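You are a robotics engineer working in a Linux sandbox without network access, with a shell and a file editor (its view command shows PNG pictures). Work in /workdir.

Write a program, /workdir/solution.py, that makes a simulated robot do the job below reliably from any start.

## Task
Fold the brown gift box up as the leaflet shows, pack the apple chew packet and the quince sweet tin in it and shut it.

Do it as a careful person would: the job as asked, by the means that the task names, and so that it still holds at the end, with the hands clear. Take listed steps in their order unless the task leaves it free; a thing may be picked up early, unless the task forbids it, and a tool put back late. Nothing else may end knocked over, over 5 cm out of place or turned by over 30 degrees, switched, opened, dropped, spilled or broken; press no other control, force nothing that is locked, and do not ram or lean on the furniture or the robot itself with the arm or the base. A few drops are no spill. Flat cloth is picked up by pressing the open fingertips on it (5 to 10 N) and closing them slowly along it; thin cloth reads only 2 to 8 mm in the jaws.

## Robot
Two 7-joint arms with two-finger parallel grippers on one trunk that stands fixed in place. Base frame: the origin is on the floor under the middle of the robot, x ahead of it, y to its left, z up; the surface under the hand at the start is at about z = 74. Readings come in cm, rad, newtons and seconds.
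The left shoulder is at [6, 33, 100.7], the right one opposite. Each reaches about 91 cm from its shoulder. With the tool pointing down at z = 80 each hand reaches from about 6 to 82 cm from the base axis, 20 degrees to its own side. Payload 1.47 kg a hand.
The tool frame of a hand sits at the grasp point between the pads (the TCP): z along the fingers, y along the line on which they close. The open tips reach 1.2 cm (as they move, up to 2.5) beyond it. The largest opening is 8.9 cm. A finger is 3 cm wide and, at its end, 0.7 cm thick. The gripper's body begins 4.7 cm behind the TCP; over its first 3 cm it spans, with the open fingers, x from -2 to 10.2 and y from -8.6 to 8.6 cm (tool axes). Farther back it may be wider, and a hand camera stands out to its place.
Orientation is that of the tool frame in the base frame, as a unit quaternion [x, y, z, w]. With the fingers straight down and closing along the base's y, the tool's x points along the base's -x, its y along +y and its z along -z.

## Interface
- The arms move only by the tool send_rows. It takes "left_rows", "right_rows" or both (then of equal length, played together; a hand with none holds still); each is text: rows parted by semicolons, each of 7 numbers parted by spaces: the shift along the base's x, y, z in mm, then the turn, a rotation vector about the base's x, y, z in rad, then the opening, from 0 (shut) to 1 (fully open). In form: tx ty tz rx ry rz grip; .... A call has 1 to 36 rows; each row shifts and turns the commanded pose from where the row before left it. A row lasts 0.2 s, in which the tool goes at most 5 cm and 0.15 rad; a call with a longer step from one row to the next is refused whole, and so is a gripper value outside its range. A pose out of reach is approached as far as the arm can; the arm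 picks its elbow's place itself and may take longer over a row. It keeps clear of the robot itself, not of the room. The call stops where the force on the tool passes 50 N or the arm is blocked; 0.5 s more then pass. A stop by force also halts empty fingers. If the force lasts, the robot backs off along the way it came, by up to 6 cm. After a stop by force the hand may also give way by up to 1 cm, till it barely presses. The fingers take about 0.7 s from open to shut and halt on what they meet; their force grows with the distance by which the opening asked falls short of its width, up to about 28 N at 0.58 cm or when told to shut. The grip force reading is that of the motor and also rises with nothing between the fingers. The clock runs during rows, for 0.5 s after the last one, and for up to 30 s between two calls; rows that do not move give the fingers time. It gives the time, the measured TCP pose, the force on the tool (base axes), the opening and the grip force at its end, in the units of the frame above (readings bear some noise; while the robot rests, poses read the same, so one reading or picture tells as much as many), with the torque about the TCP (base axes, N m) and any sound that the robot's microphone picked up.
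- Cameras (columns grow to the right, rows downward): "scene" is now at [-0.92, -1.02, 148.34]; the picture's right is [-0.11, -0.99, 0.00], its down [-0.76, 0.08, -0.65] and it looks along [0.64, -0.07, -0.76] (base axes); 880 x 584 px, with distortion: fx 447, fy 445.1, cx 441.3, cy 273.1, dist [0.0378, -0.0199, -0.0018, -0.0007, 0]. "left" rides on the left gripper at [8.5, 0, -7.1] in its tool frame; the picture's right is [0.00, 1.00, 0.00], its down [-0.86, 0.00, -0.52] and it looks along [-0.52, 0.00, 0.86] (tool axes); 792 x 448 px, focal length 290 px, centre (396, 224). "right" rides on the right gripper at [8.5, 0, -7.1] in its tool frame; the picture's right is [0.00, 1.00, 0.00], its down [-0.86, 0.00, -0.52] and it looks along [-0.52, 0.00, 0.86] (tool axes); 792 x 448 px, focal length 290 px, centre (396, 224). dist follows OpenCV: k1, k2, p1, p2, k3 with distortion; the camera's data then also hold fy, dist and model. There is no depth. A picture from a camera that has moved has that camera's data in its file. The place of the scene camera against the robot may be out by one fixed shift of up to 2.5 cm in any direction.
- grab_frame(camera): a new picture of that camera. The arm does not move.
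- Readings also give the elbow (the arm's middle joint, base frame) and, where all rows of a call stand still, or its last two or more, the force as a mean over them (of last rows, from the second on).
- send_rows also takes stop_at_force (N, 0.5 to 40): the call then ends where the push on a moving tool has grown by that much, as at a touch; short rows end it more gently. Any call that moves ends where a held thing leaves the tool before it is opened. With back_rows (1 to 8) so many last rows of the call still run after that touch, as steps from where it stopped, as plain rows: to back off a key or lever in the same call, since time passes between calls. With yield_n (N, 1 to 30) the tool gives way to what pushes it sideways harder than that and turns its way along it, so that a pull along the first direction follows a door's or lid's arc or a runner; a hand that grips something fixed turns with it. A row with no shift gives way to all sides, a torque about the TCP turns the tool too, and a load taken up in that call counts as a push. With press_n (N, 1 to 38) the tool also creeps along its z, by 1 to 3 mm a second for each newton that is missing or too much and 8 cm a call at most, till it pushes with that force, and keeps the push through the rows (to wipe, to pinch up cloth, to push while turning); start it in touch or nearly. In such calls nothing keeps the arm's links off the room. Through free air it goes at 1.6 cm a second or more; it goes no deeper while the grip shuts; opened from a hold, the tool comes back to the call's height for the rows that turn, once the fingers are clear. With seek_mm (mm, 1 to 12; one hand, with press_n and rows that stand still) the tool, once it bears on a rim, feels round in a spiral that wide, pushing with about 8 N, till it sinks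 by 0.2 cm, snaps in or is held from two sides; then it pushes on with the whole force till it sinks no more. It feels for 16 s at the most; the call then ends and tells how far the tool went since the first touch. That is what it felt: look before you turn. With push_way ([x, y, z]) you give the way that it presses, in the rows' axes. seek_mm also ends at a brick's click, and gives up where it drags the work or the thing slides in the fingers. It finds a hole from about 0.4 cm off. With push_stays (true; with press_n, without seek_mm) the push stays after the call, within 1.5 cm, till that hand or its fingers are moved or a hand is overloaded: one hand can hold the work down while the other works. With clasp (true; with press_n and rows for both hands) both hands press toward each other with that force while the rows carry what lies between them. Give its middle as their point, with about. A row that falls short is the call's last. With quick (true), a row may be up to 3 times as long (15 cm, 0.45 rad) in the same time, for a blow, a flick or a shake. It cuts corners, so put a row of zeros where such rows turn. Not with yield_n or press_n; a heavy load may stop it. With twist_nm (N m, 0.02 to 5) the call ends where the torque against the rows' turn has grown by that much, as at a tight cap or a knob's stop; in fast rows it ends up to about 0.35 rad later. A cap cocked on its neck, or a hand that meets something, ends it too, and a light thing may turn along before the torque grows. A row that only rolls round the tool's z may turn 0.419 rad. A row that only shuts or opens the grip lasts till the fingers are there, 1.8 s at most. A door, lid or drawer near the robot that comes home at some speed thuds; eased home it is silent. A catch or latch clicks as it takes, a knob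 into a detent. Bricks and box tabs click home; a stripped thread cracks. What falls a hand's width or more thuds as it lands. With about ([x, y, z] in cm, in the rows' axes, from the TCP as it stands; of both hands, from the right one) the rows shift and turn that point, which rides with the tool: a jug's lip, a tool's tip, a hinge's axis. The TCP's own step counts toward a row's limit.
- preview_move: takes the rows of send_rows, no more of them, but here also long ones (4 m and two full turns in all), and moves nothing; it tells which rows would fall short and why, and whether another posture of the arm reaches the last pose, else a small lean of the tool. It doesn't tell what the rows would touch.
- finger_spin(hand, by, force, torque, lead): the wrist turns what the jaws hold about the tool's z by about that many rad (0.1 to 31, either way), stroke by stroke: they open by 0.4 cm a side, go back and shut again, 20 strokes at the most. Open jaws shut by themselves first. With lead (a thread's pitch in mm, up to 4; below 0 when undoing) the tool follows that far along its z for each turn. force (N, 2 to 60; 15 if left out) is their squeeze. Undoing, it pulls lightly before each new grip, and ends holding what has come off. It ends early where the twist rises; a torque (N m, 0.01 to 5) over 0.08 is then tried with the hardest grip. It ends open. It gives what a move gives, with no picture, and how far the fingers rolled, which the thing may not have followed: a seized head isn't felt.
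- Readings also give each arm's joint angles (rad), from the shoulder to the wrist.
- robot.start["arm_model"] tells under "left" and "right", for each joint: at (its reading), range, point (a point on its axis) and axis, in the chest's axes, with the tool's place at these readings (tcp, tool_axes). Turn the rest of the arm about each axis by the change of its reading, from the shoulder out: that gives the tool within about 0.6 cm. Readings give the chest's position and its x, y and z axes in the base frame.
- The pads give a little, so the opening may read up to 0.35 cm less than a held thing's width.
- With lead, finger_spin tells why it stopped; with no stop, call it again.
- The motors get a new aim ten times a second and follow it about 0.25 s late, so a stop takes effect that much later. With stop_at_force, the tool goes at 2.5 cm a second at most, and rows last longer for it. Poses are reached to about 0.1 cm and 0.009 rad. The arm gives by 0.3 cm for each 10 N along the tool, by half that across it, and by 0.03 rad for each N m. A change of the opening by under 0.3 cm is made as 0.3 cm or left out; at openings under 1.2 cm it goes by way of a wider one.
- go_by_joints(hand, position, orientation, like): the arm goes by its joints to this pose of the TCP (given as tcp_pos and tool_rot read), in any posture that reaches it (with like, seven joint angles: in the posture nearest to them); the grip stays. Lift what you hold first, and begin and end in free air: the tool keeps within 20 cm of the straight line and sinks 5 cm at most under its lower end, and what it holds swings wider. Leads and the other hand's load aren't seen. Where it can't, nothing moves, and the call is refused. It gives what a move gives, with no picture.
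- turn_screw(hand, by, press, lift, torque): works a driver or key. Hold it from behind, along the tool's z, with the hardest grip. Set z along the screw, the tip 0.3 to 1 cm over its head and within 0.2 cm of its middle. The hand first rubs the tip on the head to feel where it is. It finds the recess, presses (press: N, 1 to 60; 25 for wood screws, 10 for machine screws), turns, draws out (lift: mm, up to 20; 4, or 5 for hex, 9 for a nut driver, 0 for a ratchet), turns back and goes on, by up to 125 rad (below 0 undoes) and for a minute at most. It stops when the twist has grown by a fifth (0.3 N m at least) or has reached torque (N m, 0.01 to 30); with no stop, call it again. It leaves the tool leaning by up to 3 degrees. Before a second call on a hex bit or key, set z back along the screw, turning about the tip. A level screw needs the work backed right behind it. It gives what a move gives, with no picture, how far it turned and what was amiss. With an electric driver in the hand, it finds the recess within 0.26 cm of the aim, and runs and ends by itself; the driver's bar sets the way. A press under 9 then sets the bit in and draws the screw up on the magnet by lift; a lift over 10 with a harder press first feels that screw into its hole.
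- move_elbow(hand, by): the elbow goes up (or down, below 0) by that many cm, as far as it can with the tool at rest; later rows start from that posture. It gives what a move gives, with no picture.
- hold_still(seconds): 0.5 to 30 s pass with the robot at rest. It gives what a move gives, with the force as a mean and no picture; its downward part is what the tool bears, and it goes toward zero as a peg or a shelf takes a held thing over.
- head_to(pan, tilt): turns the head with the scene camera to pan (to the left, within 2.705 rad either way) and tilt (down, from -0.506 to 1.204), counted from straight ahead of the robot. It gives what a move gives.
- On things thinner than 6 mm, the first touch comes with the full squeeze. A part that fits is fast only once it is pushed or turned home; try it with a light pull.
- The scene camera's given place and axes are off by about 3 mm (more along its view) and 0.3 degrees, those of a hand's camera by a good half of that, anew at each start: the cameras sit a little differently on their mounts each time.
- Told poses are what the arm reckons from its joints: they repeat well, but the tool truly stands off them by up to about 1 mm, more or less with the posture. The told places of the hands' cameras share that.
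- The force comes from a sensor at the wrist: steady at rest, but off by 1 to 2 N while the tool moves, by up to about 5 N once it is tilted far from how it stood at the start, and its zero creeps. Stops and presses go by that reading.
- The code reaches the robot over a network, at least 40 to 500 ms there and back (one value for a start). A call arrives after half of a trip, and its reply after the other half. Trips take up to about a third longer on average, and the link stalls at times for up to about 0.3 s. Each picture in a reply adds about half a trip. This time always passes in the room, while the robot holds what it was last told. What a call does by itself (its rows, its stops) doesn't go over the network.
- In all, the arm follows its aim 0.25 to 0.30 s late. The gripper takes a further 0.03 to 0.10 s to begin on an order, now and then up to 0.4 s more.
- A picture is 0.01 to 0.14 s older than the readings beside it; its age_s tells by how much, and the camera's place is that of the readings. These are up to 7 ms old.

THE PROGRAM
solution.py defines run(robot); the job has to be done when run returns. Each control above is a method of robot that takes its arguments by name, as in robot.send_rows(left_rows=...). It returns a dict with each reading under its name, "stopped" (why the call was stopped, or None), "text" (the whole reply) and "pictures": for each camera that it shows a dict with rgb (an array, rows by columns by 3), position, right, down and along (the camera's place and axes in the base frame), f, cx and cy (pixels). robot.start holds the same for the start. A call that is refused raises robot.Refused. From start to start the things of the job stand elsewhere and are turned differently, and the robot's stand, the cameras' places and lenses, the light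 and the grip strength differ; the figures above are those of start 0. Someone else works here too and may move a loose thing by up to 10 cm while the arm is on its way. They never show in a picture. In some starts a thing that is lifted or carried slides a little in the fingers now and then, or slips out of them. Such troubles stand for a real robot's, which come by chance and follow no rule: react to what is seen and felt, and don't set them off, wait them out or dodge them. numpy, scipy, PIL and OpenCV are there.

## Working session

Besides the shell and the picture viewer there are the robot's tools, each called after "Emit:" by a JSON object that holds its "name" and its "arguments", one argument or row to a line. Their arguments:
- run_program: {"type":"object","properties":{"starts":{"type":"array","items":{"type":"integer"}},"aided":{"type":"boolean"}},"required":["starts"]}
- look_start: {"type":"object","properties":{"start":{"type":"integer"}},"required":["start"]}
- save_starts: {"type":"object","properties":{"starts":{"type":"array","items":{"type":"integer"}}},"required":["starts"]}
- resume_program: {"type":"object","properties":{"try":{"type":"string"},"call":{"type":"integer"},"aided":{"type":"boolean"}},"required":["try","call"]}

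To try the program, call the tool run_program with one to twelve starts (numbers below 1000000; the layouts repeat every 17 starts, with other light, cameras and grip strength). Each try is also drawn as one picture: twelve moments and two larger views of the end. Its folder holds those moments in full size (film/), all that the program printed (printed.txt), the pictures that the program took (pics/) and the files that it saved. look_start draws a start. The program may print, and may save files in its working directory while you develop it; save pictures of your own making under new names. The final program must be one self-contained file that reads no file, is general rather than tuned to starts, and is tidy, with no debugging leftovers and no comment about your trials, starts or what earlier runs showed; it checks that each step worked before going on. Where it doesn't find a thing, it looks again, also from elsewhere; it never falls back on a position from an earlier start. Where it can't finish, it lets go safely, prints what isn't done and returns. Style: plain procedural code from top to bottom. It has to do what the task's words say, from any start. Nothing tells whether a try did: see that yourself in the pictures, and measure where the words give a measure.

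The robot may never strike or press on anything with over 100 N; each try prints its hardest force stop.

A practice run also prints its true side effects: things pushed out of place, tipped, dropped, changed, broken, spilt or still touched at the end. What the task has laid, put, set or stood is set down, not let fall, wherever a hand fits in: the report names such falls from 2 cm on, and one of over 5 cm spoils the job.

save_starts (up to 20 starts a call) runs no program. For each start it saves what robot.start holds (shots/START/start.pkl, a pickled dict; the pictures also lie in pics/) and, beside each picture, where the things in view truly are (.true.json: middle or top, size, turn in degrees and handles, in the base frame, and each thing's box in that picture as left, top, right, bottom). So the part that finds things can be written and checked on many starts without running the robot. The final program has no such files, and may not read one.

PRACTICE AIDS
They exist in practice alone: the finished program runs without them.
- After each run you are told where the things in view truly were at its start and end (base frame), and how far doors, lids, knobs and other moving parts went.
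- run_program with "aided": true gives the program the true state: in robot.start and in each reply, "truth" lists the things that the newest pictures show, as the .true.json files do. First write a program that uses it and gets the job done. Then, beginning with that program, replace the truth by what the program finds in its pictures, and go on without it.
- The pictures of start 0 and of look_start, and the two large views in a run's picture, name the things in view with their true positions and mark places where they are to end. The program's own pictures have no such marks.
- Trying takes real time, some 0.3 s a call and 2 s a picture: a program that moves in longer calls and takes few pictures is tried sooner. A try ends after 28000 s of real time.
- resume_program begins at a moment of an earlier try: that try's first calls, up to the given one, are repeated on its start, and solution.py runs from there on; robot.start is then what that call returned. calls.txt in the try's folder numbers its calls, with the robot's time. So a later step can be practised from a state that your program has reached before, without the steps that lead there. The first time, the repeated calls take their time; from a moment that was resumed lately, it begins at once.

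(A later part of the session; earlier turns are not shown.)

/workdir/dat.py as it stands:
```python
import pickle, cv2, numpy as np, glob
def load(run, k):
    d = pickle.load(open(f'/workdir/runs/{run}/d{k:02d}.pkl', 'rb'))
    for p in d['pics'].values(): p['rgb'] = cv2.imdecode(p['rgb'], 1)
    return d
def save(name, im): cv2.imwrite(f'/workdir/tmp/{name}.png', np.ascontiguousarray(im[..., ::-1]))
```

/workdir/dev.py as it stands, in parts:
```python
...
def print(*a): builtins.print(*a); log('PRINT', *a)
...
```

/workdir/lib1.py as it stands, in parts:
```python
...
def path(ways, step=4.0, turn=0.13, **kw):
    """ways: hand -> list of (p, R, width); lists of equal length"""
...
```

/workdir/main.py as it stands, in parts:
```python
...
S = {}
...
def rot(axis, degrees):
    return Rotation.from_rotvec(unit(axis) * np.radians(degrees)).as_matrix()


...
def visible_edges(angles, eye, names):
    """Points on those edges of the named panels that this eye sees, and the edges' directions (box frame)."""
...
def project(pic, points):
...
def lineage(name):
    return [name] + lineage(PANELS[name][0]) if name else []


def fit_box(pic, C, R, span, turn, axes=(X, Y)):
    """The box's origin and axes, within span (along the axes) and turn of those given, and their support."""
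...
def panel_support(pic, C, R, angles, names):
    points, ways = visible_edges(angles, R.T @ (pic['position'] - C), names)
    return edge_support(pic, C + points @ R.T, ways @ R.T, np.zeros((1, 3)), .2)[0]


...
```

```bash
cd /workdir && sed -n 1,45p runs/029_start108/log.txt | cut -c1-190; echo; grep -A22 'STEP packing the apple' runs/029_start112/log.txt | cut -c1-150
```

```text
STEP finding the box call 0 0s
. 2 6s go_elbow_up<survey r p[ 52.  -15.   99.5] F[ 0. -0. -0.] w8.88 g0 q[ 1.  -0.3 -0.6  2.5 -0.6  0.4  0.9] | 53.7,8.3,12
. 3 9s go_elbow_up<survey l p[52.  15.  99.5] F[-0.  0. -0.] w8.88 g0 q[ 1.  -0.3 -0.6  2.5 -0.6  0.4  0.9] | 53.7,8.3,12
ITEM d2 apple (array([ 64.58, -31.57,  74.  ]), 45) ([64.2, -31.6, 74.9], -135.0)
ITEM d2 quinc (array([65.27, 37.98, 74.  ]), 23) ([64.9, 38.0, 74.9], 23.0)
. 6 26s travel<park<release<survey l p[47.9 30.  98. ] F[ 0. -0. -0.] w8.88 g0 q[ 1.5 -0.9 -1.3  2.2 -0.5  1.2 -1.1] | 53.7,8.3,12
. 7 28s go_elbow_up<park<release<survey l p[48. 30. 98.] F[-0. -1.  0.] w8.88 g0 q[ 0.2 -0.2 -0.3  2.2  0.3  1.2 -1.8] | 53.7,8.3,12
. 8 33s travel<survey r p[53.8  3.1 97. ] F[ 0. -0. -0.] w8.88 g0 q[ 1.   0.5 -0.5  1.4  0.3  1.3 -1.7] | 53.7,8.3,12
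. 11 42s travel<survey r p[53.8  3.1 97. ] F[ 0. -0. -0.] w8.88 g0 q[ 1.4  0.7 -1.1  1.4  0.6  1.4  1.3] | 53.7,8.3,12
SURVEY ['54.00,8.26,11.8 q137', '53.80,8.26,11.8 q165', '53.66,8.34,11.8 q110', '54.35,9.88,12.0 q144', '53.66,8.26,11.8 q128', '54.37,9.86,12.0 q145'] [53.66  8.3  74.  ] 11.82 40.500000000
STEP raising the front wall call 13 42s
. 14 48s travel<approach<drag_to_edge<raise_front r p[54.6  8.4 84.3] F[-0. -0.  0.] w7.48 g0 q[ 1.   1.  -0.6  1.   0.6  1.5  0.2] | 53.7,8.3,12
LOC d7 approach<drag_to_edge<raise_front was 53.66,8.30,11.8 fit 53.60,8.36,11.6 q113 far q113 {} | 53.7,8.3,12
. 16 52s drag_to_edge<raise_front r p[54.5  8.6 76.6] F[ 0. -0.  0.] w7.48 g0 q[ 1.   1.1 -0.7  1.1  0.7  1.4  0.2] | 53.7,8.3,12
. 17 53s press<drag_to_edge<raise_front r p[54.6  8.6 76.2] F[-3. -2.  9.] w7.60 g3 q[ 1.   1.1 -0.6  1.1  0.7  1.3  0.2] | 53.8,8.3,12
LOC d8 drag_to_edge<raise_front was 53.63,8.33,11.7 fit 53.77,8.33,11.9 q93 far q93 {} | 53.8,8.3,12
. 19 59s drag_to_edge<raise_front r p[49.2  0.4 76.2] F[2. 3. 8.] w7.64 g3 q[ 1.2  0.8 -0.7  1.7  0.7  1.1  0.2] | 49.4,1.9,8
LOC d9 drag_to_edge<raise_front was 48.10,0.00,0.0 fit 49.02,1.88,6.7 q99 far q103 {} | 49.3,1.9,8
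. 21 63s drag_to_edge<raise_front r p[48.  -1.5 76.2] F[1. 3. 7.] w7.64 g4 q[ 1.2  0.7 -0.8  1.8  0.7  1.   0.2] | 48.7,0.4,6
LOC d10 drag_to_edge<raise_front was 48.10,0.00,0.0 fit 48.44,0.34,6.0 q112 far q112 {} | 48.7,0.4,6
. 23 67s drag_to_edge<raise_front r p[47.5 -1.8 76.2] F[2. 2. 9.] w7.64 g3 q[ 1.3  0.7 -0.8  1.9  0.8  1.   0.3] | 48.5,0.2,6
LOC d11 drag_to_edge<raise_front was 48.10,0.00,0.0 fit 48.30,0.12,5.8 q115 far q115 {} | 48.5,0.2,6
. 25 71s drag_to_edge<raise_front r p[47.1 -1.9 76.2] F[1. 2. 9.] w7.64 g3 q[ 1.3  0.7 -0.8  1.9  0.8  1.   0.4] | 48.5,0.1,6
PRINT While raising the front wall: the blank did not follow the hand.
. 26 72s travel<unload<release<clear_hands r p[46.8 -2.2 77. ] F[ 0. -0.  0.] w7.48 g0 q[ 1.3  0.7 -0.8  1.9  0.8  1.   0.4] | 48.4,0.0,6
STOP 26 travel<unload<release<clear_hands stopped in row 3 (right hand): the held thing left the tool; the comma
. 27 74s travel<unload<release<clear_hands r p[47.1 -1.9 78.7] F[ 0. -0. -0.] w7.48 g0 q[ 1.3  0.6 -0.8  1.9  0.7  1.   0.4] | 48.4,0.0,6
. 28 75s release<clear_hands r p[48.5 -2.5 86.6] F[ 0. -0. -0.] w7.48 g0 q[ 1.3  0.5 -0.9  1.8  0.6  1.2  0.5] | 48.4,0.0,6
. 29 80s travel<park<release<clear_hands r p[ 48.  -29.9  97.9] F[ 1. -1. -1.] w7.48 g0 q[ 1.2 -0.4 -1.1  2.2 -0.   1.1 -1.5] | 48.4,0.0,6
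. 30 82s go_elbow_up<park<release<clear_hands r p[ 48. -30.  98.] F[ 1. -0. -0.] w7.48 g0 q[ 0.2 -0.2 -0.3  2.2  0.3  1.1 -1.8] | 48.4,0.0,6
LOC d12 search_box<bring_home was 48.10,0.00,0.0 fit 48.24,-0.06,5.8 q161 far q161 {} | 48.4,0.0,6
. 32 88s travel<approach<drag_to_edge<raise_front r p[49.1 -0.  84.3] F[ 0. -0.  0.] w7.48 g0 q[0.6 0.5 0.  1.7 0.1 1.1 0.5] | 48.4,0.0,6
LOC d13 approach<drag_to_edge<raise_front was 48.24,-0.06,5.8 fit 48.18,0.00,5.8 q136 far q136 {} | 48.4,0.0,6
. 34 92s drag_to_edge<raise_front r p[49.1  0.1 76.6] F[-0. -0.  0.] w7.48 g0 q[0.6 0.6 0.  1.7 0.1 1.  0.4] | 48.4,0.0,6
. 35 94s press<drag_to_edge<raise_front r p[49.1  0.1 76.2] F[-4. -2. 10.] w7.60 g4 q[0.6 0.6 0.  1.7 0.1 1.  0.4] | 48.5,0.0,6
LOC d14 drag_to_edge<raise_front was 48.21,-0.03,5.8 fit 48.27,-0.03,5.8 q138 far q138 {} | 48.5,0.0,6
. 37 97s drag_to_edge<raise_front r p[49.2  0.2 76.3] F[-1. -0.  1.] w7.48 g0 q[0.6 0.6 0.  1.7 0.1 0.9 0.5] | 48.5,0.0,6
STOP 37 drag_to_edge<raise_front stopped in row 3 (right hand): the held thing left the tool; the comma
. 38 99s drag_to_edge<raise_front r p[49.2  0.1 76.2] F[ 2. -0.  6.] w7.56 g2 q[0.6 0.6 0.  1.7 0.1 0.9 0.5] | 48.4,0.0,6
LOC d15 drag_to_edge<raise_front was 48.10,0.00,0.0 fit 48.18,0.00,5.8 q140 far q140 {} | 48.4,0.0,6
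. 40 103s drag_to_edge<raise_front r p[49.   0.2 76.2] F[-1.  1.  9.] w7.64 g4 q[0.6 0.6 0.  1.8 0.2 0.9 0.6] | 48.4,0.0,6
LOC d16 drag_to_edge<raise_front was 48.10,0.00,0.0 fit 48.18,0.00,5.8 q144 far q144 {} | 48.4,0.0,6
. 42 107s drag_to_edge<raise_front r p[48.9  0.2 76.2] F[-1.  2.  8.] w7.64 g3 q[ 0.6  0.6 -0.   1.8  0.2  0.9  0.6] | 48.4,0.0,6
LOC d17 drag_to_edge<raise_front was 48.10,0.00,0.0 fit 48.24,0.00,5.6 q143 far q143 {} | 48.4,0.0,6
. 44 111s drag_to_edge<raise_front r p[48.8  0.2 76.2] F[-1.  2.  9.] w7.64 g3 q[ 0.6  0.6 -0.   1.8  0.2  0.9  0.7] | 48.4,0.0,6

STEP packing the apple chew packet call 233 645s
LOC d31 search_box<bring_home was 53.87,-0.28,-0.5 fit 53.75,-0.34,-0.4 q113 far q113 {} | 54.2,-0.3,0 rw=98 lw=99 rt=90 lt=90 rfe=90 ro=90 lfe=90 lo=
. 235 657s travel<search_item<pack r p[ 57.4 -33.   93.1] F[ 0. -0.  0.] w8.84 g0 q[-0.1 -0.1  0.1  2.5  0.   0.  -0. ] | 54.2,-0.3,0 rw=98 rt=90 lw=9
ITEM d32 apple (array([ 65.37, -37.2 ,  74.  ]), 99) ([65.4, -37.4, 74.9], -80.0)
. 237 662s travel<pick_item<pack r p[ 65.1 -37.2  86.5] F[0. 0. 0.] w8.44 g0 q[-0.2  0.4  0.2  1.9 -0.   0.7 -1.8] | 54.2,-0.3,0 lw=99 lt=90 rw=98 lfe
ITEM d33 apple (array([ 65.15, -37.48,  74.  ]), 99) ([65.4, -37.4, 74.9], -80.0)
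. 239 664s pick_item<pack r p[ 64.8 -37.5  84.2] F[0. 0. 0.] w8.44 g0 q[-0.2  0.4  0.1  1.9 -0.   0.6 -1.8] | 54.2,-0.3,0 lw=99 lt=90 lfe=90 rw=98 lo=
. 240 668s pick_item<pack r p[ 64.8 -37.5  77.1] F[ 0.  0. -0.] w8.44 g0 q[-0.2  0.6  0.1  1.9 -0.1  0.5 -1.8] | 54.2,-0.3,0 lw=99 lt=90 rbe=90 lfe=90
. 241 670s pick_item<pack r p[ 64.8 -37.5  77.1] F[ 0.  0. -0.] w6.05 g0 q[-0.2  0.6  0.1  1.9 -0.1  0.5 -1.8] | 54.2,-0.3,0 lw=99 lt=90 rbe=90 lfe=90
. 242 671s grip<pick_item<pack r p[ 64.9 -37.5  77.4] F[-0.  0.  3.] w5.31 g2 q[-0.2  0.6  0.1  1.9 -0.1  0.5 -1.8] | 54.2,-0.3,0 lw=99 lt=90 rbe=90 l
PRINT While packing the apple chew packet: the apple chew packet is not in the jaws.
. 243 673s release<clear_hands r p[ 63.4 -37.7  85. ] F[-0.  0. -0.] w5.25 g0 q[-0.2  0.4  0.2  1.9 -0.   0.6 -1.8] | 54.2,-0.3,0 lw=99 lt=90 lfe=90 r
. 244 676s travel<park<release<clear_hands r p[ 48. -30.  98.] F[ 0. -0. -1.] w5.25 g0 q[-0.3 -0.2  0.2  2.2  0.4  1.2 -1.9] | 54.2,-0.3,0 rw=98 lw=99
. 245 677s go_elbow_up<park<release<clear_hands r p[ 48. -30.  98.] F[ 0.  0. -0.] w5.25 g0 q[ 0.2 -0.2 -0.3  2.2  0.3  1.2 -1.8] | 54.2,-0.3,0 rw=98 
LOC d34 search_box<bring_home was 53.81,-0.31,-0.4 fit 53.81,-0.37,-0.6 q111 far q111 {} | 54.2,-0.3,0 rw=98 lw=99 rt=90 lt=90 rfe=90 ro=90 lfe=90 lo=
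. 247 685s travel<search_item<pack r p[ 57.5 -32.9  93.2] F[ 0. -0. -1.] w8.84 g0 q[-0.1 -0.1  0.1  2.5  0.   0.  -0. ] | 54.2,-0.3,0 rw=98 rt=90 lw=9
ITEM d35 apple (array([ 65.29, -37.24,  74.  ]), 99) ([65.3, -37.5, 74.9], -80.0)
. 249 690s travel<pick_item<pack r p[ 64.9 -37.4  86.3] F[0. 0. 0.] w8.44 g0 q[-0.2  0.4  0.2  1.9 -0.   0.7 -1.8] | 54.2,-0.3,0 lw=99 lt=90 rw=98 lfe
ITEM d36 apple (array([ 65.05, -37.49,  74.  ]), 99) ([65.3, -37.5, 74.9], -80.0)
. 251 692s pick_item<pack r p[ 64.7 -37.6  84.2] F[0. 0. 0.] w8.44 g0 q[-0.3  0.4  0.2  1.9 -0.   0.6 -1.8] | 54.2,-0.3,0 lw=99 lt=90 lfe=90 lo=90 rw=
. 252 696s pick_item<pack r p[ 64.7 -37.5  77.2] F[0. 0. 0.] w8.44 g0 q[-0.2  0.6  0.2  1.9 -0.1  0.5 -1.8] | 54.2,-0.3,0 lw=99 lt=90 rbe=90 lfe=90 ro
. 253 698s pick_item<pack r p[ 64.7 -37.5  77.2] F[ 0. -0.  0.] w6.05 g0 q[-0.2  0.6  0.2  1.9 -0.1  0.5 -1.8] | 54.2,-0.3,0 lw=99 lt=90 rbe=90 lfe=90
. 254 700s grip<pick_item<pack r p[ 64.8 -37.5  77.4] F[0. 0. 3.] w5.27 g1 q[-0.2  0.6  0.2  1.9 -0.1  0.5 -1.8] | 54.2,-0.3,0 lw=99 lt=90 rbe=90 lfe=
```

```bash
cd /workdir && for k in 101 105; do grep -E 'pick_item|pack ' runs/029_start$k/log.txt | grep '^\. ' | cut -c1-110; done; grep -E 'grip<pick_item|ITEM' runs/029_start112/log.txt | cut -c1-110 | tail -14; grep -n -A32 'def pack' f1.py | cut -c1-170; grep -n -A22 'def drag' f1.py | cut -c1-170
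```

```text
. 246 618s travel<search_item<pack r p[ 57.5 -33.   93.2] F[-0.  0. -0.] w8.88 g0 q[-0.1 -0.1  0.1  2.5  0.   
. 248 621s travel<pick_item<pack r p[ 65.6 -36.   86.3] F[-1.  0. -0.] w8.40 g0 q[-0.1  0.5  0.1  1.6 -0.2  1.
. 250 622s pick_item<pack r p[ 65.4 -35.9  84.2] F[-1.  1.  0.] w8.40 g0 q[-0.   0.5  0.1  1.7 -0.3  0.9  0.1]
. 251 626s pick_item<pack r p[ 65.4 -35.9  77.2] F[-0.  0.  0.] w8.40 g0 q[-0.   0.7  0.   1.7 -0.3  0.8  0.2]
. 252 628s pick_item<pack r p[ 65.4 -35.9  77.2] F[-0.  1.  0.] w5.99 g0 q[-0.   0.7  0.   1.7 -0.3  0.8  0.2]
. 253 629s grip<pick_item<pack r p[ 65.4 -35.9  77.2] F[-1.  0.  0.] w5.48 g5 q[-0.   0.7  0.   1.7 -0.3  0.8 
. 254 630s pick_item<pack r p[ 65.4 -35.9  80.2] F[-1.  0. -1.] w5.48 g4 q[-0.   0.6  0.   1.7 -0.3  0.8  0.2]
. 255 632s pack r p[ 65.4 -35.9  89.2] F[-1.  0. -1.] w5.48 g4 q[-0.   0.5  0.1  1.6 -0.2  1.   0.1] | 54.0,-0
. 256 636s travel<pack r p[ 52.3 -14.2  89.6] F[-0.  1. -1.] w5.48 g4 q[-0.   0.1  0.4  2.2 -0.2  0.7 -1.1] | 
. 258 642s pack r p[54.  -0.1 83.8] F[-0.  0. -0.] w5.48 g4 q[ 0.2  0.5  0.4  1.9 -0.5  0.7 -0.6] | 54.0,-0.2,
. 259 645s pack r p[54.  -0.2 78.2] F[-1.  1. -0.] w5.48 g4 q[ 0.3  0.6  0.4  1.9 -0.5  0.6 -0.6] | 54.0,-0.2,
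. 260 647s pack r p[54.1 -0.2 77.8] F[-0.  0.  0.] w5.48 g3 q[ 0.3  0.6  0.4  1.9 -0.5  0.6 -0.6] | 54.0,-0.2,
. 261 648s grip<pack r p[54.1 -0.2 77.8] F[0. 1. 1.] w6.13 g0 q[ 0.3  0.6  0.4  1.9 -0.5  0.6 -0.6] | 53.8,-0.
. 262 650s pack r p[54.  -0.1 82.9] F[-0.  1.  0.] w6.13 g0 q[ 0.2  0.5  0.4  1.9 -0.5  0.7 -0.6] | 53.8,-0.2,
. 263 651s travel<pack r p[52.  -0.1 88.1] F[-0.  0.  0.] w6.13 g0 q[ 0.2  0.4  0.5  1.9 -0.4  0.8 -0.7] | 53.
. 265 653s release<pack r p[50.6 -0.1 96. ] F[-0.  0.  0.] w6.13 g0 q[ 0.2  0.2  0.5  1.9 -0.3  1.  -0.7] | 53
. 266 656s travel<park<release<pack r p[ 47.9 -30.   98. ] F[-0.  1.  0.] w6.13 g0 q[-0.2 -0.2  0.1  2.2  0.4 
. 267 657s go_elbow_up<park<release<pack r p[ 48.  -30.1  98. ] F[-0.  1.  0.] w6.13 g0 q[ 0.2 -0.2 -0.3  2.2 
. 269 664s travel<search_item<pack l p[57.5 33.  93.1] F[ 1.  1. -0.] w8.88 g0 q[-0.1 -0.1  0.1  2.5  0.   0. 
. 271 667s travel<pick_item<pack l p[67.7 38.1 86.5] F[-0.  0. -0.] w8.37 g0 q[-0.1  0.6  0.1  1.5 -0.3  1.1  
. 273 669s pick_item<pack l p[67.7 37.9 84.1] F[-0.  0. -0.] w8.37 g0 q[-0.1  0.6  0.1  1.5 -0.3  1.   0.2] | 
. 274 673s pick_item<pack l p[67.7 37.9 77.2] F[-0.  0.  0.] w8.37 g0 q[-0.1  0.7  0.1  1.5 -0.3  0.9  0.3] | 
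. 275 674s pick_item<pack l p[67.7 37.9 77.2] F[-0.  0.  0.] w6.16 g0 q[-0.1  0.7  0.1  1.5 -0.3  0.9  0.3] | 
. 276 676s grip<pick_item<pack l p[67.7 37.9 77.2] F[-1.  0. -0.] w5.67 g19 q[-0.1  0.7  0.1  1.5 -0.3  0.9  0
. 277 677s pick_item<pack l p[67.6 37.9 80. ] F[-0.  0. -1.] w5.67 g18 q[-0.1  0.7  0.1  1.5 -0.3  0.9  0.2] |
. 278 679s pack l p[67.6 37.8 89.2] F[-0.  0. -1.] w5.67 g18 q[-0.1  0.6  0.1  1.5 -0.2  1.1  0.2] | 53.8,-0.2
. 279 682s travel<pack l p[52.3 13.9 89.7] F[ 0.  0. -1.] w5.67 g18 q[-0.1  0.1  0.5  2.2 -0.2  0.7 -1. ] | 53
. 281 689s pack l p[53.9 -0.2 83.8] F[ 0.  0. -1.] w5.67 g19 q[ 0.2  0.5  0.5  1.9 -0.5  0.7 -0.6] | 53.8,-0.2
. 282 692s pack l p[53.9 -0.2 80. ] F[ 0.  1. -1.] w5.67 g19 q[ 0.2  0.6  0.5  1.9 -0.6  0.7 -0.5] | 53.8,-0.2
. 283 694s pack l p[53.9 -0.2 79.2] F[0. 1. 2.] w5.67 g18 q[ 0.2  0.6  0.4  1.9 -0.6  0.6 -0.5] | 53.8,-0.2,0 
. 284 696s grip<pack l p[53.9 -0.2 79. ] F[ 0.  0. -0.] w6.32 g0 q[ 0.2  0.6  0.4  1.9 -0.6  0.6 -0.5] | 53.8,
. 285 698s pack l p[53.8 -0.2 84.1] F[ 0.  1. -0.] w6.32 g0 q[ 0.2  0.5  0.5  1.9 -0.5  0.7 -0.6] | 53.8,-0.2,
. 286 700s travel<pack l p[51.9 -0.2 88. ] F[ 0.  0. -0.] w6.32 g0 q[ 0.2  0.4  0.6  1.9 -0.4  0.8 -0.6] | 53.
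. 288 702s release<pack l p[50.5 -0.3 95.9] F[ 0.  0. -0.] w6.32 g0 q[ 0.1  0.2  0.6  1.9 -0.3  1.  -0.7] | 53
. 289 704s travel<park<release<pack l p[48.  29.9 98. ] F[-0.  0. -0.] w6.32 g0 q[-0.3 -0.2  0.2  2.2  0.4  1.
. 290 706s go_elbow_up<park<release<pack l p[48. 30. 98.] F[ 0.  0. -0.] w6.32 g0 q[ 0.2 -0.2 -0.3  2.2  0.3  
. 234 580s travel<search_item<pack r p[ 57.4 -33.   93.2] F[-0.  1.  0.] w8.88 g0 q[-0.1 -0.1  0.1  2.5  0.1  
. 236 585s travel<pick_item<pack r p[ 74.3 -37.3  86.5] F[-0. -0.  0.] w8.42 g0 q[-0.2  0.7  0.2  1.4 -0.2  0.
. 238 586s pick_item<pack r p[ 73.8 -37.3  84.1] F[-0.  0.  0.] w8.42 g0 q[-0.2  0.7  0.2  1.4 -0.2  0.8 -1.5]
. 239 590s pick_item<pack r p[ 73.9 -37.3  77.1] F[-0. -0.  0.] w8.42 g0 q[-0.2  0.8  0.2  1.4 -0.2  0.7 -1.4]
. 240 592s pick_item<pack r p[ 73.8 -37.3  77.1] F[0. 0. 0.] w6.01 g0 q[-0.2  0.8  0.2  1.4 -0.2  0.7 -1.4] | 
. 241 593s grip<pick_item<pack r p[ 73.9 -37.3  77.1] F[-0.  0.  1.] w5.48 g5 q[-0.2  0.8  0.2  1.4 -0.2  0.7 
. 242 594s pick_item<pack r p[ 73.8 -37.3  80.2] F[-0. -0. -0.] w5.48 g4 q[-0.2  0.8  0.2  1.4 -0.2  0.7 -1.5]
. 243 596s pack r p[ 73.9 -37.3  89.2] F[-0.  0.  0.] w5.48 g5 q[-0.2  0.7  0.2  1.4 -0.2  0.9 -1.5] | 54.1,-0
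. 244 598s travel<pack r p[ 52.5 -13.9  89.7] F[-0.  0. -0.] w5.48 g4 q[ 0.   0.1  0.4  2.2 -0.2  0.7 -1. ] | 
. 246 604s pack r p[54.4 -0.  83.7] F[ 0.  0. -0.] w5.48 g4 q[ 0.3  0.5  0.4  1.9 -0.4  0.7 -0.6] | 54.1,-0.1,
. 247 608s pack r p[54.4  0.  78.2] F[-0.  0.  0.] w5.48 g4 q[ 0.3  0.6  0.3  1.9 -0.5  0.6 -0.6] | 54.1,-0.1,
. 248 610s pack r p[54.4 -0.  77.6] F[0. 0. 0.] w5.48 g4 q[ 0.3  0.6  0.3  1.9 -0.5  0.6 -0.6] | 54.1,-0.1,-1 
. 249 611s grip<pack r p[54.3  0.  77.8] F[0. 0. 1.] w6.11 g0 q[ 0.3  0.6  0.3  1.9 -0.5  0.6 -0.6] | 54.0,-0.
. 250 612s pack r p[54.3  0.  82.7] F[-0.  0. -0.] w6.17 g0 q[ 0.3  0.5  0.4  1.9 -0.4  0.7 -0.6] | 54.0,-0.1,
. 251 614s travel<pack r p[52.2  0.1 88. ] F[0. 0. 0.] w6.17 g0 q[ 0.3  0.4  0.4  1.9 -0.4  0.8 -0.7] | 54.0,-
. 253 616s release<pack r p[50.8  0.1 96. ] F[0. 0. 0.] w6.17 g0 q[ 0.3  0.2  0.5  1.9 -0.3  1.  -0.7] | 54.0,
. 254 619s travel<park<release<pack r p[ 48.  -30.1  98. ] F[0. 1. 0.] w6.17 g0 q[-0.1 -0.1  0.   2.2  0.4  1.
. 255 620s go_elbow_up<park<release<pack r p[ 48.  -29.9  97.9] F[-0.  0.  0.] w6.17 g0 q[ 0.2 -0.2 -0.2  2.2 
. 257 627s travel<search_item<pack l p[57.4 33.  93.2] F[ 1. -0. -1.] w8.84 g0 q[-0.2 -0.1  0.2  2.5  0.1  0. 
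. 259 630s travel<pick_item<pack l p[68.  38.8 86.5] F[ 1. -0.  0.] w8.45 g0 q[-0.2  0.5  0.2  1.7 -0.2  0.8 -
. 261 632s pick_item<pack l p[67.9 38.4 84.2] F[1. 0. 0.] w8.45 g0 q[-0.2  0.6  0.2  1.7 -0.3  0.8 -0.7] | 54.
. 262 635s pick_item<pack l p[67.9 38.4 77.1] F[ 1. -0.  1.] w8.45 g0 q[-0.2  0.7  0.1  1.7 -0.3  0.6 -0.7] | 
. 263 636s pick_item<pack l p[67.9 38.4 77.1] F[ 1. -0.  0.] w6.24 g0 q[-0.2  0.7  0.1  1.7 -0.3  0.6 -0.7] | 
. 264 638s grip<pick_item<pack l p[67.9 38.4 77.1] F[ 1. -1.  1.] w5.68 g18 q[-0.2  0.7  0.1  1.7 -0.3  0.6 -0
. 265 639s pick_item<pack l p[68.  38.4 80.1] F[ 1. -0. -1.] w5.68 g19 q[-0.2  0.6  0.1  1.7 -0.3  0.7 -0.7] |
. 266 640s pack l p[67.9 38.4 89.1] F[ 1. -0. -1.] w5.68 g19 q[-0.2  0.5  0.2  1.7 -0.2  0.9 -0.8] | 54.0,-0.1
. 267 643s travel<pack l p[52.8 14.  89.7] F[ 1. -0. -0.] w5.68 g18 q[-0.   0.1  0.4  2.2 -0.2  0.7 -1.1] | 54
. 269 649s pack l p[54.2  0.1 83.6] F[ 1. -1. -1.] w5.68 g19 q[ 0.2  0.5  0.4  1.9 -0.4  0.7 -0.7] | 54.0,-0.1
. 270 652s pack l p[54.1  0.1 79.9] F[ 1. -0. -1.] w5.68 g18 q[ 0.3  0.5  0.4  1.9 -0.5  0.6 -0.6] | 54.0,-0.1
. 271 654s pack l p[54.2  0.  79.2] F[0. 0. 1.] w5.68 g18 q[ 0.3  0.6  0.4  1.9 -0.5  0.6 -0.6] | 54.0,-0.1,-1
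. 272 656s grip<pack l p[54.2  0.  79.2] F[ 1. -0.  0.] w6.34 g0 q[ 0.3  0.6  0.4  1.9 -0.5  0.6 -0.6] | 54.0,
. 273 657s pack l p[54.2  0.1 84.2] F[ 1. -0.  0.] w6.34 g0 q[ 0.2  0.5  0.4  1.9 -0.4  0.7 -0.7] | 54.0,-0.1,
. 274 658s travel<pack l p[52.1  0.2 87.9] F[ 1. -0.  0.] w6.34 g0 q[ 0.2  0.4  0.5  1.9 -0.4  0.8 -0.7] | 54.
. 276 660s release<pack l p[50.7  0.2 95.8] F[ 1. -0. -0.] w6.34 g0 q[ 0.2  0.2  0.5  1.9 -0.3  1.  -0.8] | 54
. 277 663s travel<park<release<pack l p[48.  30.  98.1] F[ 1. -1.  1.] w6.34 g0 q[-0.2 -0.2  0.1  2.2  0.4  1.
. 278 664s go_elbow_up<park<release<pack l p[48. 30. 98.] F[ 0. -0.  0.] w6.34 g0 q[ 0.2 -0.2 -0.3  2.2  0.3  
ITEM d33 apple (array([ 65.15, -37.48,  74.  ]), 99) ([65.4, -37.4, 74.9], -80.0)
. 242 671s grip<pick_item<pack r p[ 64.9 -37.5  77.4] F[-0.  0.  3.] w5.31 g2 q[-0.2  0.6  0.1  1.9 -0.1  0.5 
ITEM d35 apple (array([ 65.29, -37.24,  74.  ]), 99) ([65.3, -37.5, 74.9], -80.0)
ITEM d36 apple (array([ 65.05, -37.49,  74.  ]), 99) ([65.3, -37.5, 74.9], -80.0)
. 254 700s grip<pick_item<pack r p[ 64.8 -37.5  77.4] F[0. 0. 3.] w5.27 g1 q[-0.2  0.6  0.2  1.9 -0.1  0.5 -1.
ITEM d38 apple (array([ 65.28, -37.26,  74.  ]), 99) ([65.3, -37.5, 74.9], -80.0)
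ITEM d39 apple (array([ 64.99, -37.51,  74.  ]), 99) ([65.3, -37.5, 74.9], -80.0)
. 266 727s grip<pick_item<pack r p[ 64.7 -37.5  77.4] F[0. 0. 2.] w5.31 g2 q[-0.2  0.6  0.1  1.9 -0.1  0.5 -1.
ITEM d41 apple (array([ 65.14, -37.29,  74.  ]), 99) ([65.1, -37.5, 74.9], -80.0)
ITEM d42 apple (array([ 64.88, -37.55,  74.  ]), 99) ([65.1, -37.5, 74.9], -80.0)
. 278 756s grip<pick_item<pack r p[ 64.6 -37.6  77.4] F[ 0. -0.  2.] w5.27 g1 q[-0.2  0.6  0.1  1.9 -0.   0.5 
ITEM d44 apple (array([ 64.92, -37.31,  74.  ]), 99) ([64.9, -37.6, 74.9], -80.0)
ITEM d45 apple (array([ 64.67, -37.58,  74.  ]), 99) ([64.9, -37.6, 74.9], -80.0)
. 290 784s grip<pick_item<pack r p[ 64.4 -37.7  77.4] F[ 0. -0.  2.] w5.27 g1 q[-0.2  0.6  0.1  1.9 -0.1  0.5 
237:def pack(h, name, width, floor):
238-    s = SIDE[h]
239-    travel(h, (*cam_pose(np.array([60, 33 * s, 104.]), [63, 33 * s, 74], X), 8.4)); locate(); t = S['seen'][name]
240-    c = np.array([*t['centre'][:2], 74]); az = t['yaw']
241-    az = (az + 55 * s + 90) % 180 - 90 - 55 * s
242-    local = lean(10) @ side_tool(h, 0)
243-    R = rot(Z, az + 90 * s) @ local
244-    at = lambda w: c + [0, 0, 1.0] - R[:, 2] * tip_z(w)
245-    travel(h, (at(8.4) + [0, 0, 10], R, 8.4)); locate()
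246-    go(h, (at(8.4) + [0, 0, 2], R, 8.4), (at(width), R, 8.4), step=2)
247-    go(h, (at(width), R, width + .6), (at(width), R, width + .6)); grip(h, width - .15); say('gripped', h); print(S['r'][h + '_grip_force'])
248-    go(h, shifted(here(h), [0, 0, 3]), shifted(here(h), [0, 0, 12]), step=2.5)
249-    put = lambda u, z: (tip([u, 0, z + 1], local, width)[0], S['R'] @ local, width - .15)
250-    travel(h, shifted(put(-1, 10.5), [0, 14 * s, 2]), put(-1, 10.5)); locate()
251-    go(h, put(.6, 6.5), put(.6, floor + .5), step=1.5); say('in', h, RIGHT)
252-    grip(h, width + .7); say('put', h)
253-    go(h, shifted(here(h), [0, 0, 5]), shifted(here(h), [-2, 0, 9]), step=2); locate()
254-    park(h)
255-
256-def clamp(L, e, F, n, d, side):
257-    """one fingertip on the lid, e from its edge, the other n off the tuck flap, d from that edge"""
258-    ridge = LID + lean(L) @ [0, -1, 10.51]
259-    a = ridge + lean(L) @ [MID, 0, -e]; b = ridge + lean(L + F) @ [MID + n, 0, d]
260-    T = lean(np.degrees(np.arctan2(a[2] - b[2], a[0] - b[0])))
261-    return tip((a + b) / 2 + T @ [0, 0, 1.5 * sin(side)], T @ side_tool('right', side), np.linalg.norm(a - b))
262-
263-def pusher(L, e, w, side, pitch=0):
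264-    a = LID + lean(L) @ [MID, -1, 10.51 - e]; a[0] = max(a[0], LID[0] + MID - 10.51 * sin(L))
265-    return tip(a + lean(pitch) @ [-w / 2, 0, 1.5 * sin(side)], lean(pitch) @ side_tool('right', side), w)
266-
267-def hold_corner():
268-    h = 'left'; R = tool(180, 65, 90); w = 1.45
269-    b = tip([0, 8.98 - .35 - w / 2 * cos(65), 6.4 + .35 - w / 2 * sin(65)], R, w)
53:def drag(edge):
54-    R = tool(0, 12, 0); w = 7.5
55-    a = tip([.5, 0, .28 + .31], R, w)
56-    travel('right', shifted(a, [0, 0, 8]), shifted(a, [0, 0, .4]))
57-    press('right', 9); say('pressed', 'right')
58-    for i in range(2):
59-        p, Rh = pose('right'); local = S['R'].T @ (p - S['C']); Rl = S['R'].T @ Rh
60-        go('right', (np.array([edge + 7.6, 0, 74]) + local, Rl, w), step=1, turn=.04, press_n=9, push_way=[0, 0, -1]); S['cmd']['right'] = pose('right')
61-        locate(); say('dragged', 'right')
62-        if abs(S['C'][0] - edge - 7.6) < .4: break
63-    press('right', 15); locate(); say('dragged', 'right')
64-
65-def front_wall(x):
66-    h = 'left'
67-    way = [wall_jaws(h, 45, r * cos(45 - a), -r * sin(45 - a) - MID, 4 - r * sin(45 - a) - MID) for a, r in np.linspace([-26, 5.0], [45, 4.2], 9)]
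68-    travel(h, shifted(way[0], [-3, 4, 9]), shifted(way[0], [-3, 0, 1]))
69-    go(h, way[0], step=1.5); say('under', h)
70-    go(h, *way[1:]); say('forked', h)
71-    end = wall_jaws(h, 45, 3, 0, 0)
72-    go(h, *[wall_jaws(h, 45, r, -MID, k - MID) for r, k in ((3.8, 3), (3.3, 2), (3, 1.2), (3, 1.2), (3, 1.2))], end, end); say('pinched', h)
73-    go('right', shifted(here('right'), [0, 0, 3]), shifted(here('right'), [2, -8, 12]))
74-    go(h, shifted(here(h), [0, 0, .4])); seat(h, 45)
75-    carry(h, x)
```

```bash
cd /workdir && python - <<'EOF'
from dat import *
a = load('029_start112', 33)['pics']['right']['rgb']; b = load('029_start101', 43)['pics']['right']['rgb']
save('a', np.vstack([a, b]))
EOF
for k in 2 7 9 14; do grep -i -m8 'drag' runs/027_start$k/log.txt | cut -c1-160; done
```

```text
   locate 2 drag [-4.  -5.8  0. ] | 54.3,1.8,13
dragged r F[2.  3.2 8.7] w7.65 | 54.3,1.8,13
   locate 3 drag [-1.1 -1.4  0. ] | 53.2,0.4,10
dragged r F[1.9 1.8 6.3] w7.65 | 53.2,0.4,10
   locate 4 drag [0. 0. 0.] | 53.2,0.4,10
dragged r F[-3.2 -1.9 15.8] w7.79 | 53.2,0.4,10
   locate 2 drag [-2.7  7.1  0. ] | 48.5,-3.0,2
dragged r F[ 1.3 -2.3  8. ] w7.58 | 48.5,-3.0,2
   locate 3 drag [-0.7  2.4  0. ] | 47.8,-0.6,1
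dragged r F[ 0.1 -3.4  7.3] w7.62 | 47.8,-0.6,1
   locate 4 drag [0. 0. 0.] | 47.8,-0.6,1
dragged r F[-3.4 -4.7 15.9] w7.70 | 47.8,-0.6,1
   locate 2 drag [-4.3  1.2  0. ] | 48.6,0.2,-7
dragged r F[ 3.2 -1.2  9.3] w7.64 | 48.7,0.2,-7
   locate 3 drag [-0.5  0.1  0. ] | 48.1,0.3,-6
dragged r F[ 2.9 -0.2  7.3] w7.59 | 48.1,0.3,-6
   locate 4 drag [0. 0. 0.] | 48.1,0.3,-6
dragged r F[-1.3 -2.9 17.1] w7.81 | 48.1,0.3,-6
   locate 2 drag [-4.9 -7.4  0. ] | 48.6,2.4,0
dragged r F[2.4 3.3 8.4] w7.67 | 48.6,2.4,0
   locate 3 drag [-0.9 -1.9  0. ] | 47.7,0.5,1
dragged r F[1.5 3.5 9.3] w7.67 | 47.7,0.5,1
   locate 4 drag [0. 0. 0.] | 47.7,0.5,1
dragged r F[-0.6  2.2 15.1] w7.75 | 47.7,0.5,1
```

View /workdir/tmp/a.png

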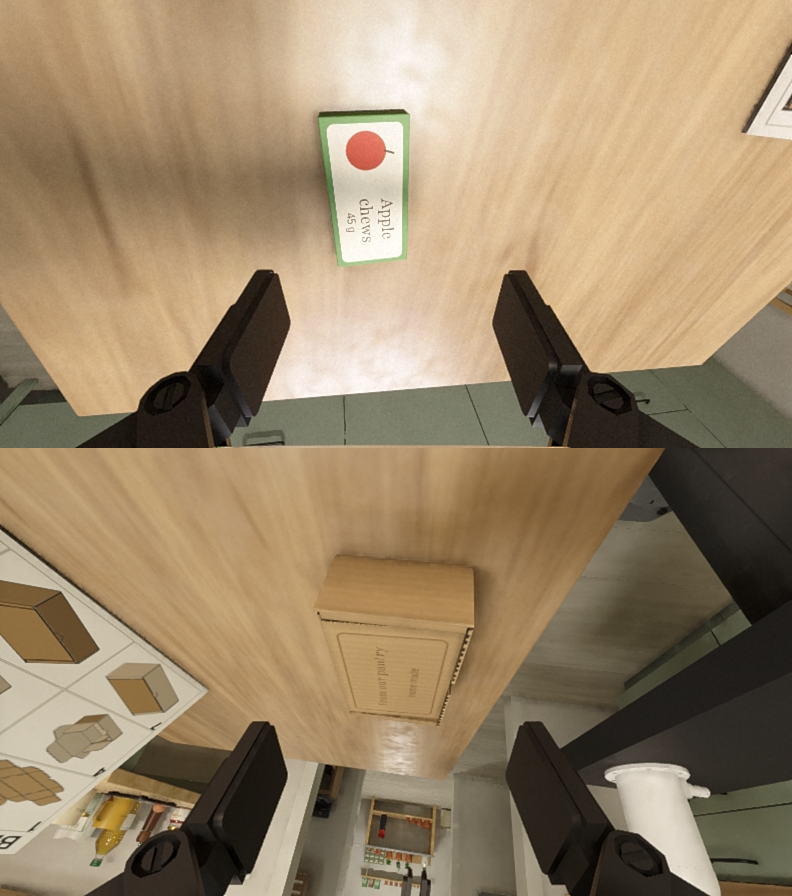

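```bash
cd /workdir && cat > vt5.py <<'EOF'
import main as M, numpy as np, cv2, sys
from dat import *
def get(run, k):
    d = load(run, k); M.S.clear(); M.S.update(d['S']); cam, pic = list(d['pics'].items())[0]
    if cam == 'scene':
        T, shift = M.S['scene error']
        pic.update({a: T @ pic[a] for a in ('right', 'down', 'along')}, position=T @ pic['position'] + shift)
    return d, pic
def draw(pic, C, R, angles, names=None, k=3, col=(0, 0, 255), im=None):
    if im is None: im = cv2.resize(pic['rgb'], None, fx=k, fy=k, interpolation=cv2.INTER_CUBIC)
    p, w = M.visible_edges(angles, R.T @ (pic['position'] - C), names or M.PANELS)
    for x, y in M.project(pic, C + p @ R.T): cv2.circle(im, (int((x + .5) * k), int((y + .5) * k)), 1, col, -1)
    return im
def crop(im, pic, C, k=3, w=130, h=110):
    x, y = M.project(pic, np.array([C + [0, 0, 4]]))[0].astype(int); return im[max(0, y - h) * k:(y + h) * k, max(0, x - w) * k:(x + w) * k]
if __name__ == '__main__':
    out = []
    for run, ks in (('029_start101', (43, 44)), ('029_start105', (43, 44))):
        row = []
        for k in ks:
            d, pic = get(run, k); C, R, q = M.fit_box(pic, M.S['C'], M.S['R'], 1.8, 4); A = dict(M.S['angles'], lid=91)
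            mv = [n for n in M.PANELS if 'lid' in M.lineage(n)]
            print(run, k, ' '.join('%d:%.0f' % (a, M.panel_support(pic, C, R, dict(A, lid=a), mv)) for a in range(45, 97, 3)))
            z, w = (2, 130) if k == 43 else (4, 65)
            im = draw(pic, C, R, dict(A, lid=77), mv, z, (255, 0, 0)); im = draw(pic, C, R, A, None, z, im=im)
            row.append(crop(im, pic, C, z, w, 100 * 2 // z))
        out.append(np.hstack(row))
    save('a', np.vstack(out))
EOF
python vt5.py
```

```text
029_start101 43 45:1 48:0 51:0 54:0 57:-0 60:-1 63:1 66:2 69:3 72:5 75:9 78:7 81:5 84:6 87:7 90:6 93:4 96:0
029_start101 44 45:17 48:11 51:8 54:13 57:23 60:23 63:15 66:7 69:8 72:11 75:10 78:6 81:6 84:8 87:11 90:15 93:19 96:12
029_start105 43 45:0 48:-0 51:0 54:0 57:0 60:-0 63:-0 66:-0 69:1 72:3 75:8 78:6 81:5 84:5 87:5 90:4 93:0 96:-3
029_start105 44 45:17 48:10 51:10 54:12 57:22 60:26 63:15 66:7 69:8 72:9 75:7 78:4 81:3 84:8 87:11 90:13 93:18 96:11
```

View /workdir/tmp/a.png

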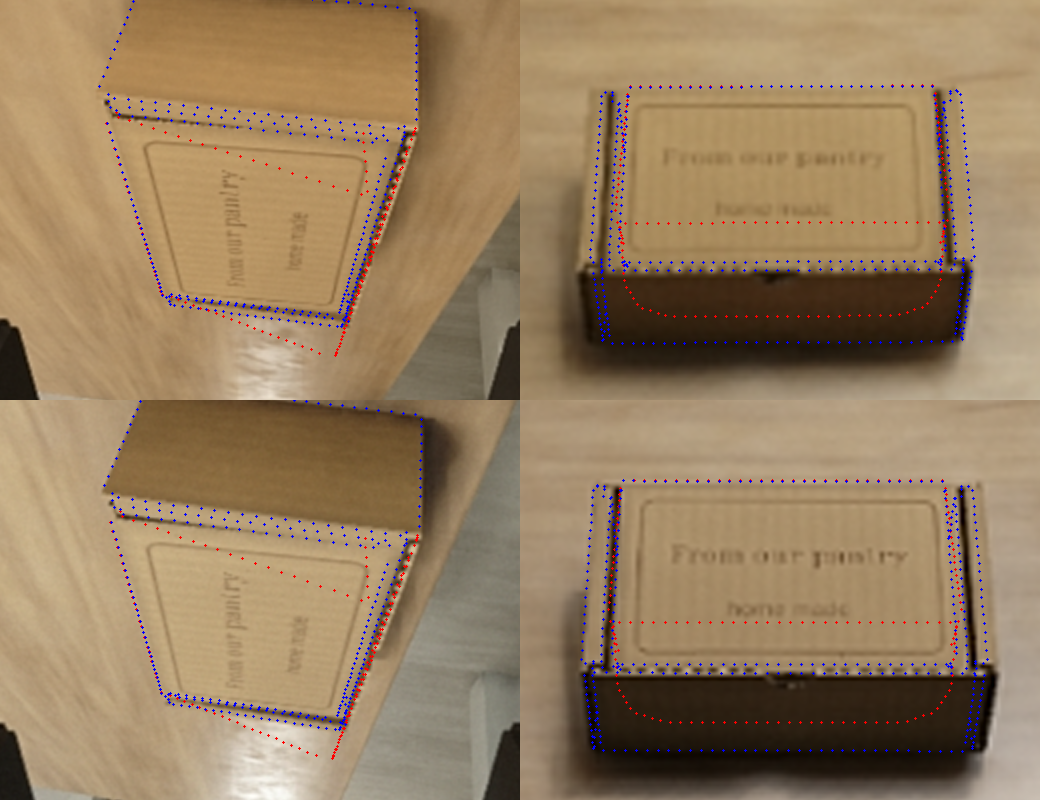

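```bash
cd /workdir && ls runs/027_start2/d*.pkl | tail -2; cat > tmp/t.py <<'EOF'
import sys; sys.path.insert(0, '/workdir')
from vt5 import *
out = []
def rect(pic, C, R):
    u, v = np.meshgrid(np.arange(7, -7, -.05), np.arange(10, -10, -.05), indexing='ij')
    P = C + np.dstack([u, v, np.full_like(u, 6.39)]) @ R.T
    return cv2.remap(pic['rgb'], M.project(pic, P), None, cv2.INTER_CUBIC)
for run in ('029_start101', '029_start105'):
    for k in (43, 44):
        d, pic = get(run, k); C, R, q = M.fit_box(pic, M.S['C'], M.S['R'], 1.8, 4); out.append(rect(pic, C, R))
for s in (2, 7, 9, 14):
    n = len(glob.glob(f'/workdir/runs/027_start{s}/d*.pkl')); d = load(f'027_start{s}', n); t = d['truth']['brown gift box'] if 'brown gift box' in d['truth'] else None
    out.append(rect(d['pics']['scene'], np.array([*t['centre'][:2], 74]), M.rot(M.Z, t['yaw'] + 90)))
for im in out[:4]:
    g = im.astype(float).mean(2); a = g[:, 100:300].mean(1); b = g[80:200].mean(0)
    a = a - cv2.GaussianBlur(a[:, None], (0, 0), 8)[:, 0]; b = b - cv2.GaussianBlur(b[:, None], (0, 0), 8)[:, 0]
    print('u', [round(7 - .05 * (lo + a[lo:hi].argmin()), 2) for lo, hi in ((40, 70), (205, 232))], 'v', [round(10 - .05 * (lo + b[lo:hi].argmin()), 2) for lo, hi in ((55, 90), (310, 345))])
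save('a', cv2.resize(np.vstack([np.hstack(out[:4]), np.hstack(out[4:])]), None, fx=.7, fy=.7, interpolation=cv2.INTER_AREA))
EOF
python tmp/t.py
```

```text
runs/027_start2/d29.pkl
runs/027_start2/d30.pkl
u [np.float64(4.3), np.float64(-4.2)] v [np.float64(6.35), np.float64(-6.85)]
u [np.float64(4.25), np.float64(-4.55)] v [np.float64(7.1), np.float64(-6.4)]
u [np.float64(4.3), np.float64(-4.2)] v [np.float64(6.5), np.float64(-6.8)]
u [np.float64(4.2), np.float64(-4.55)] v [np.float64(6.5), np.float64(-7.0)]
```

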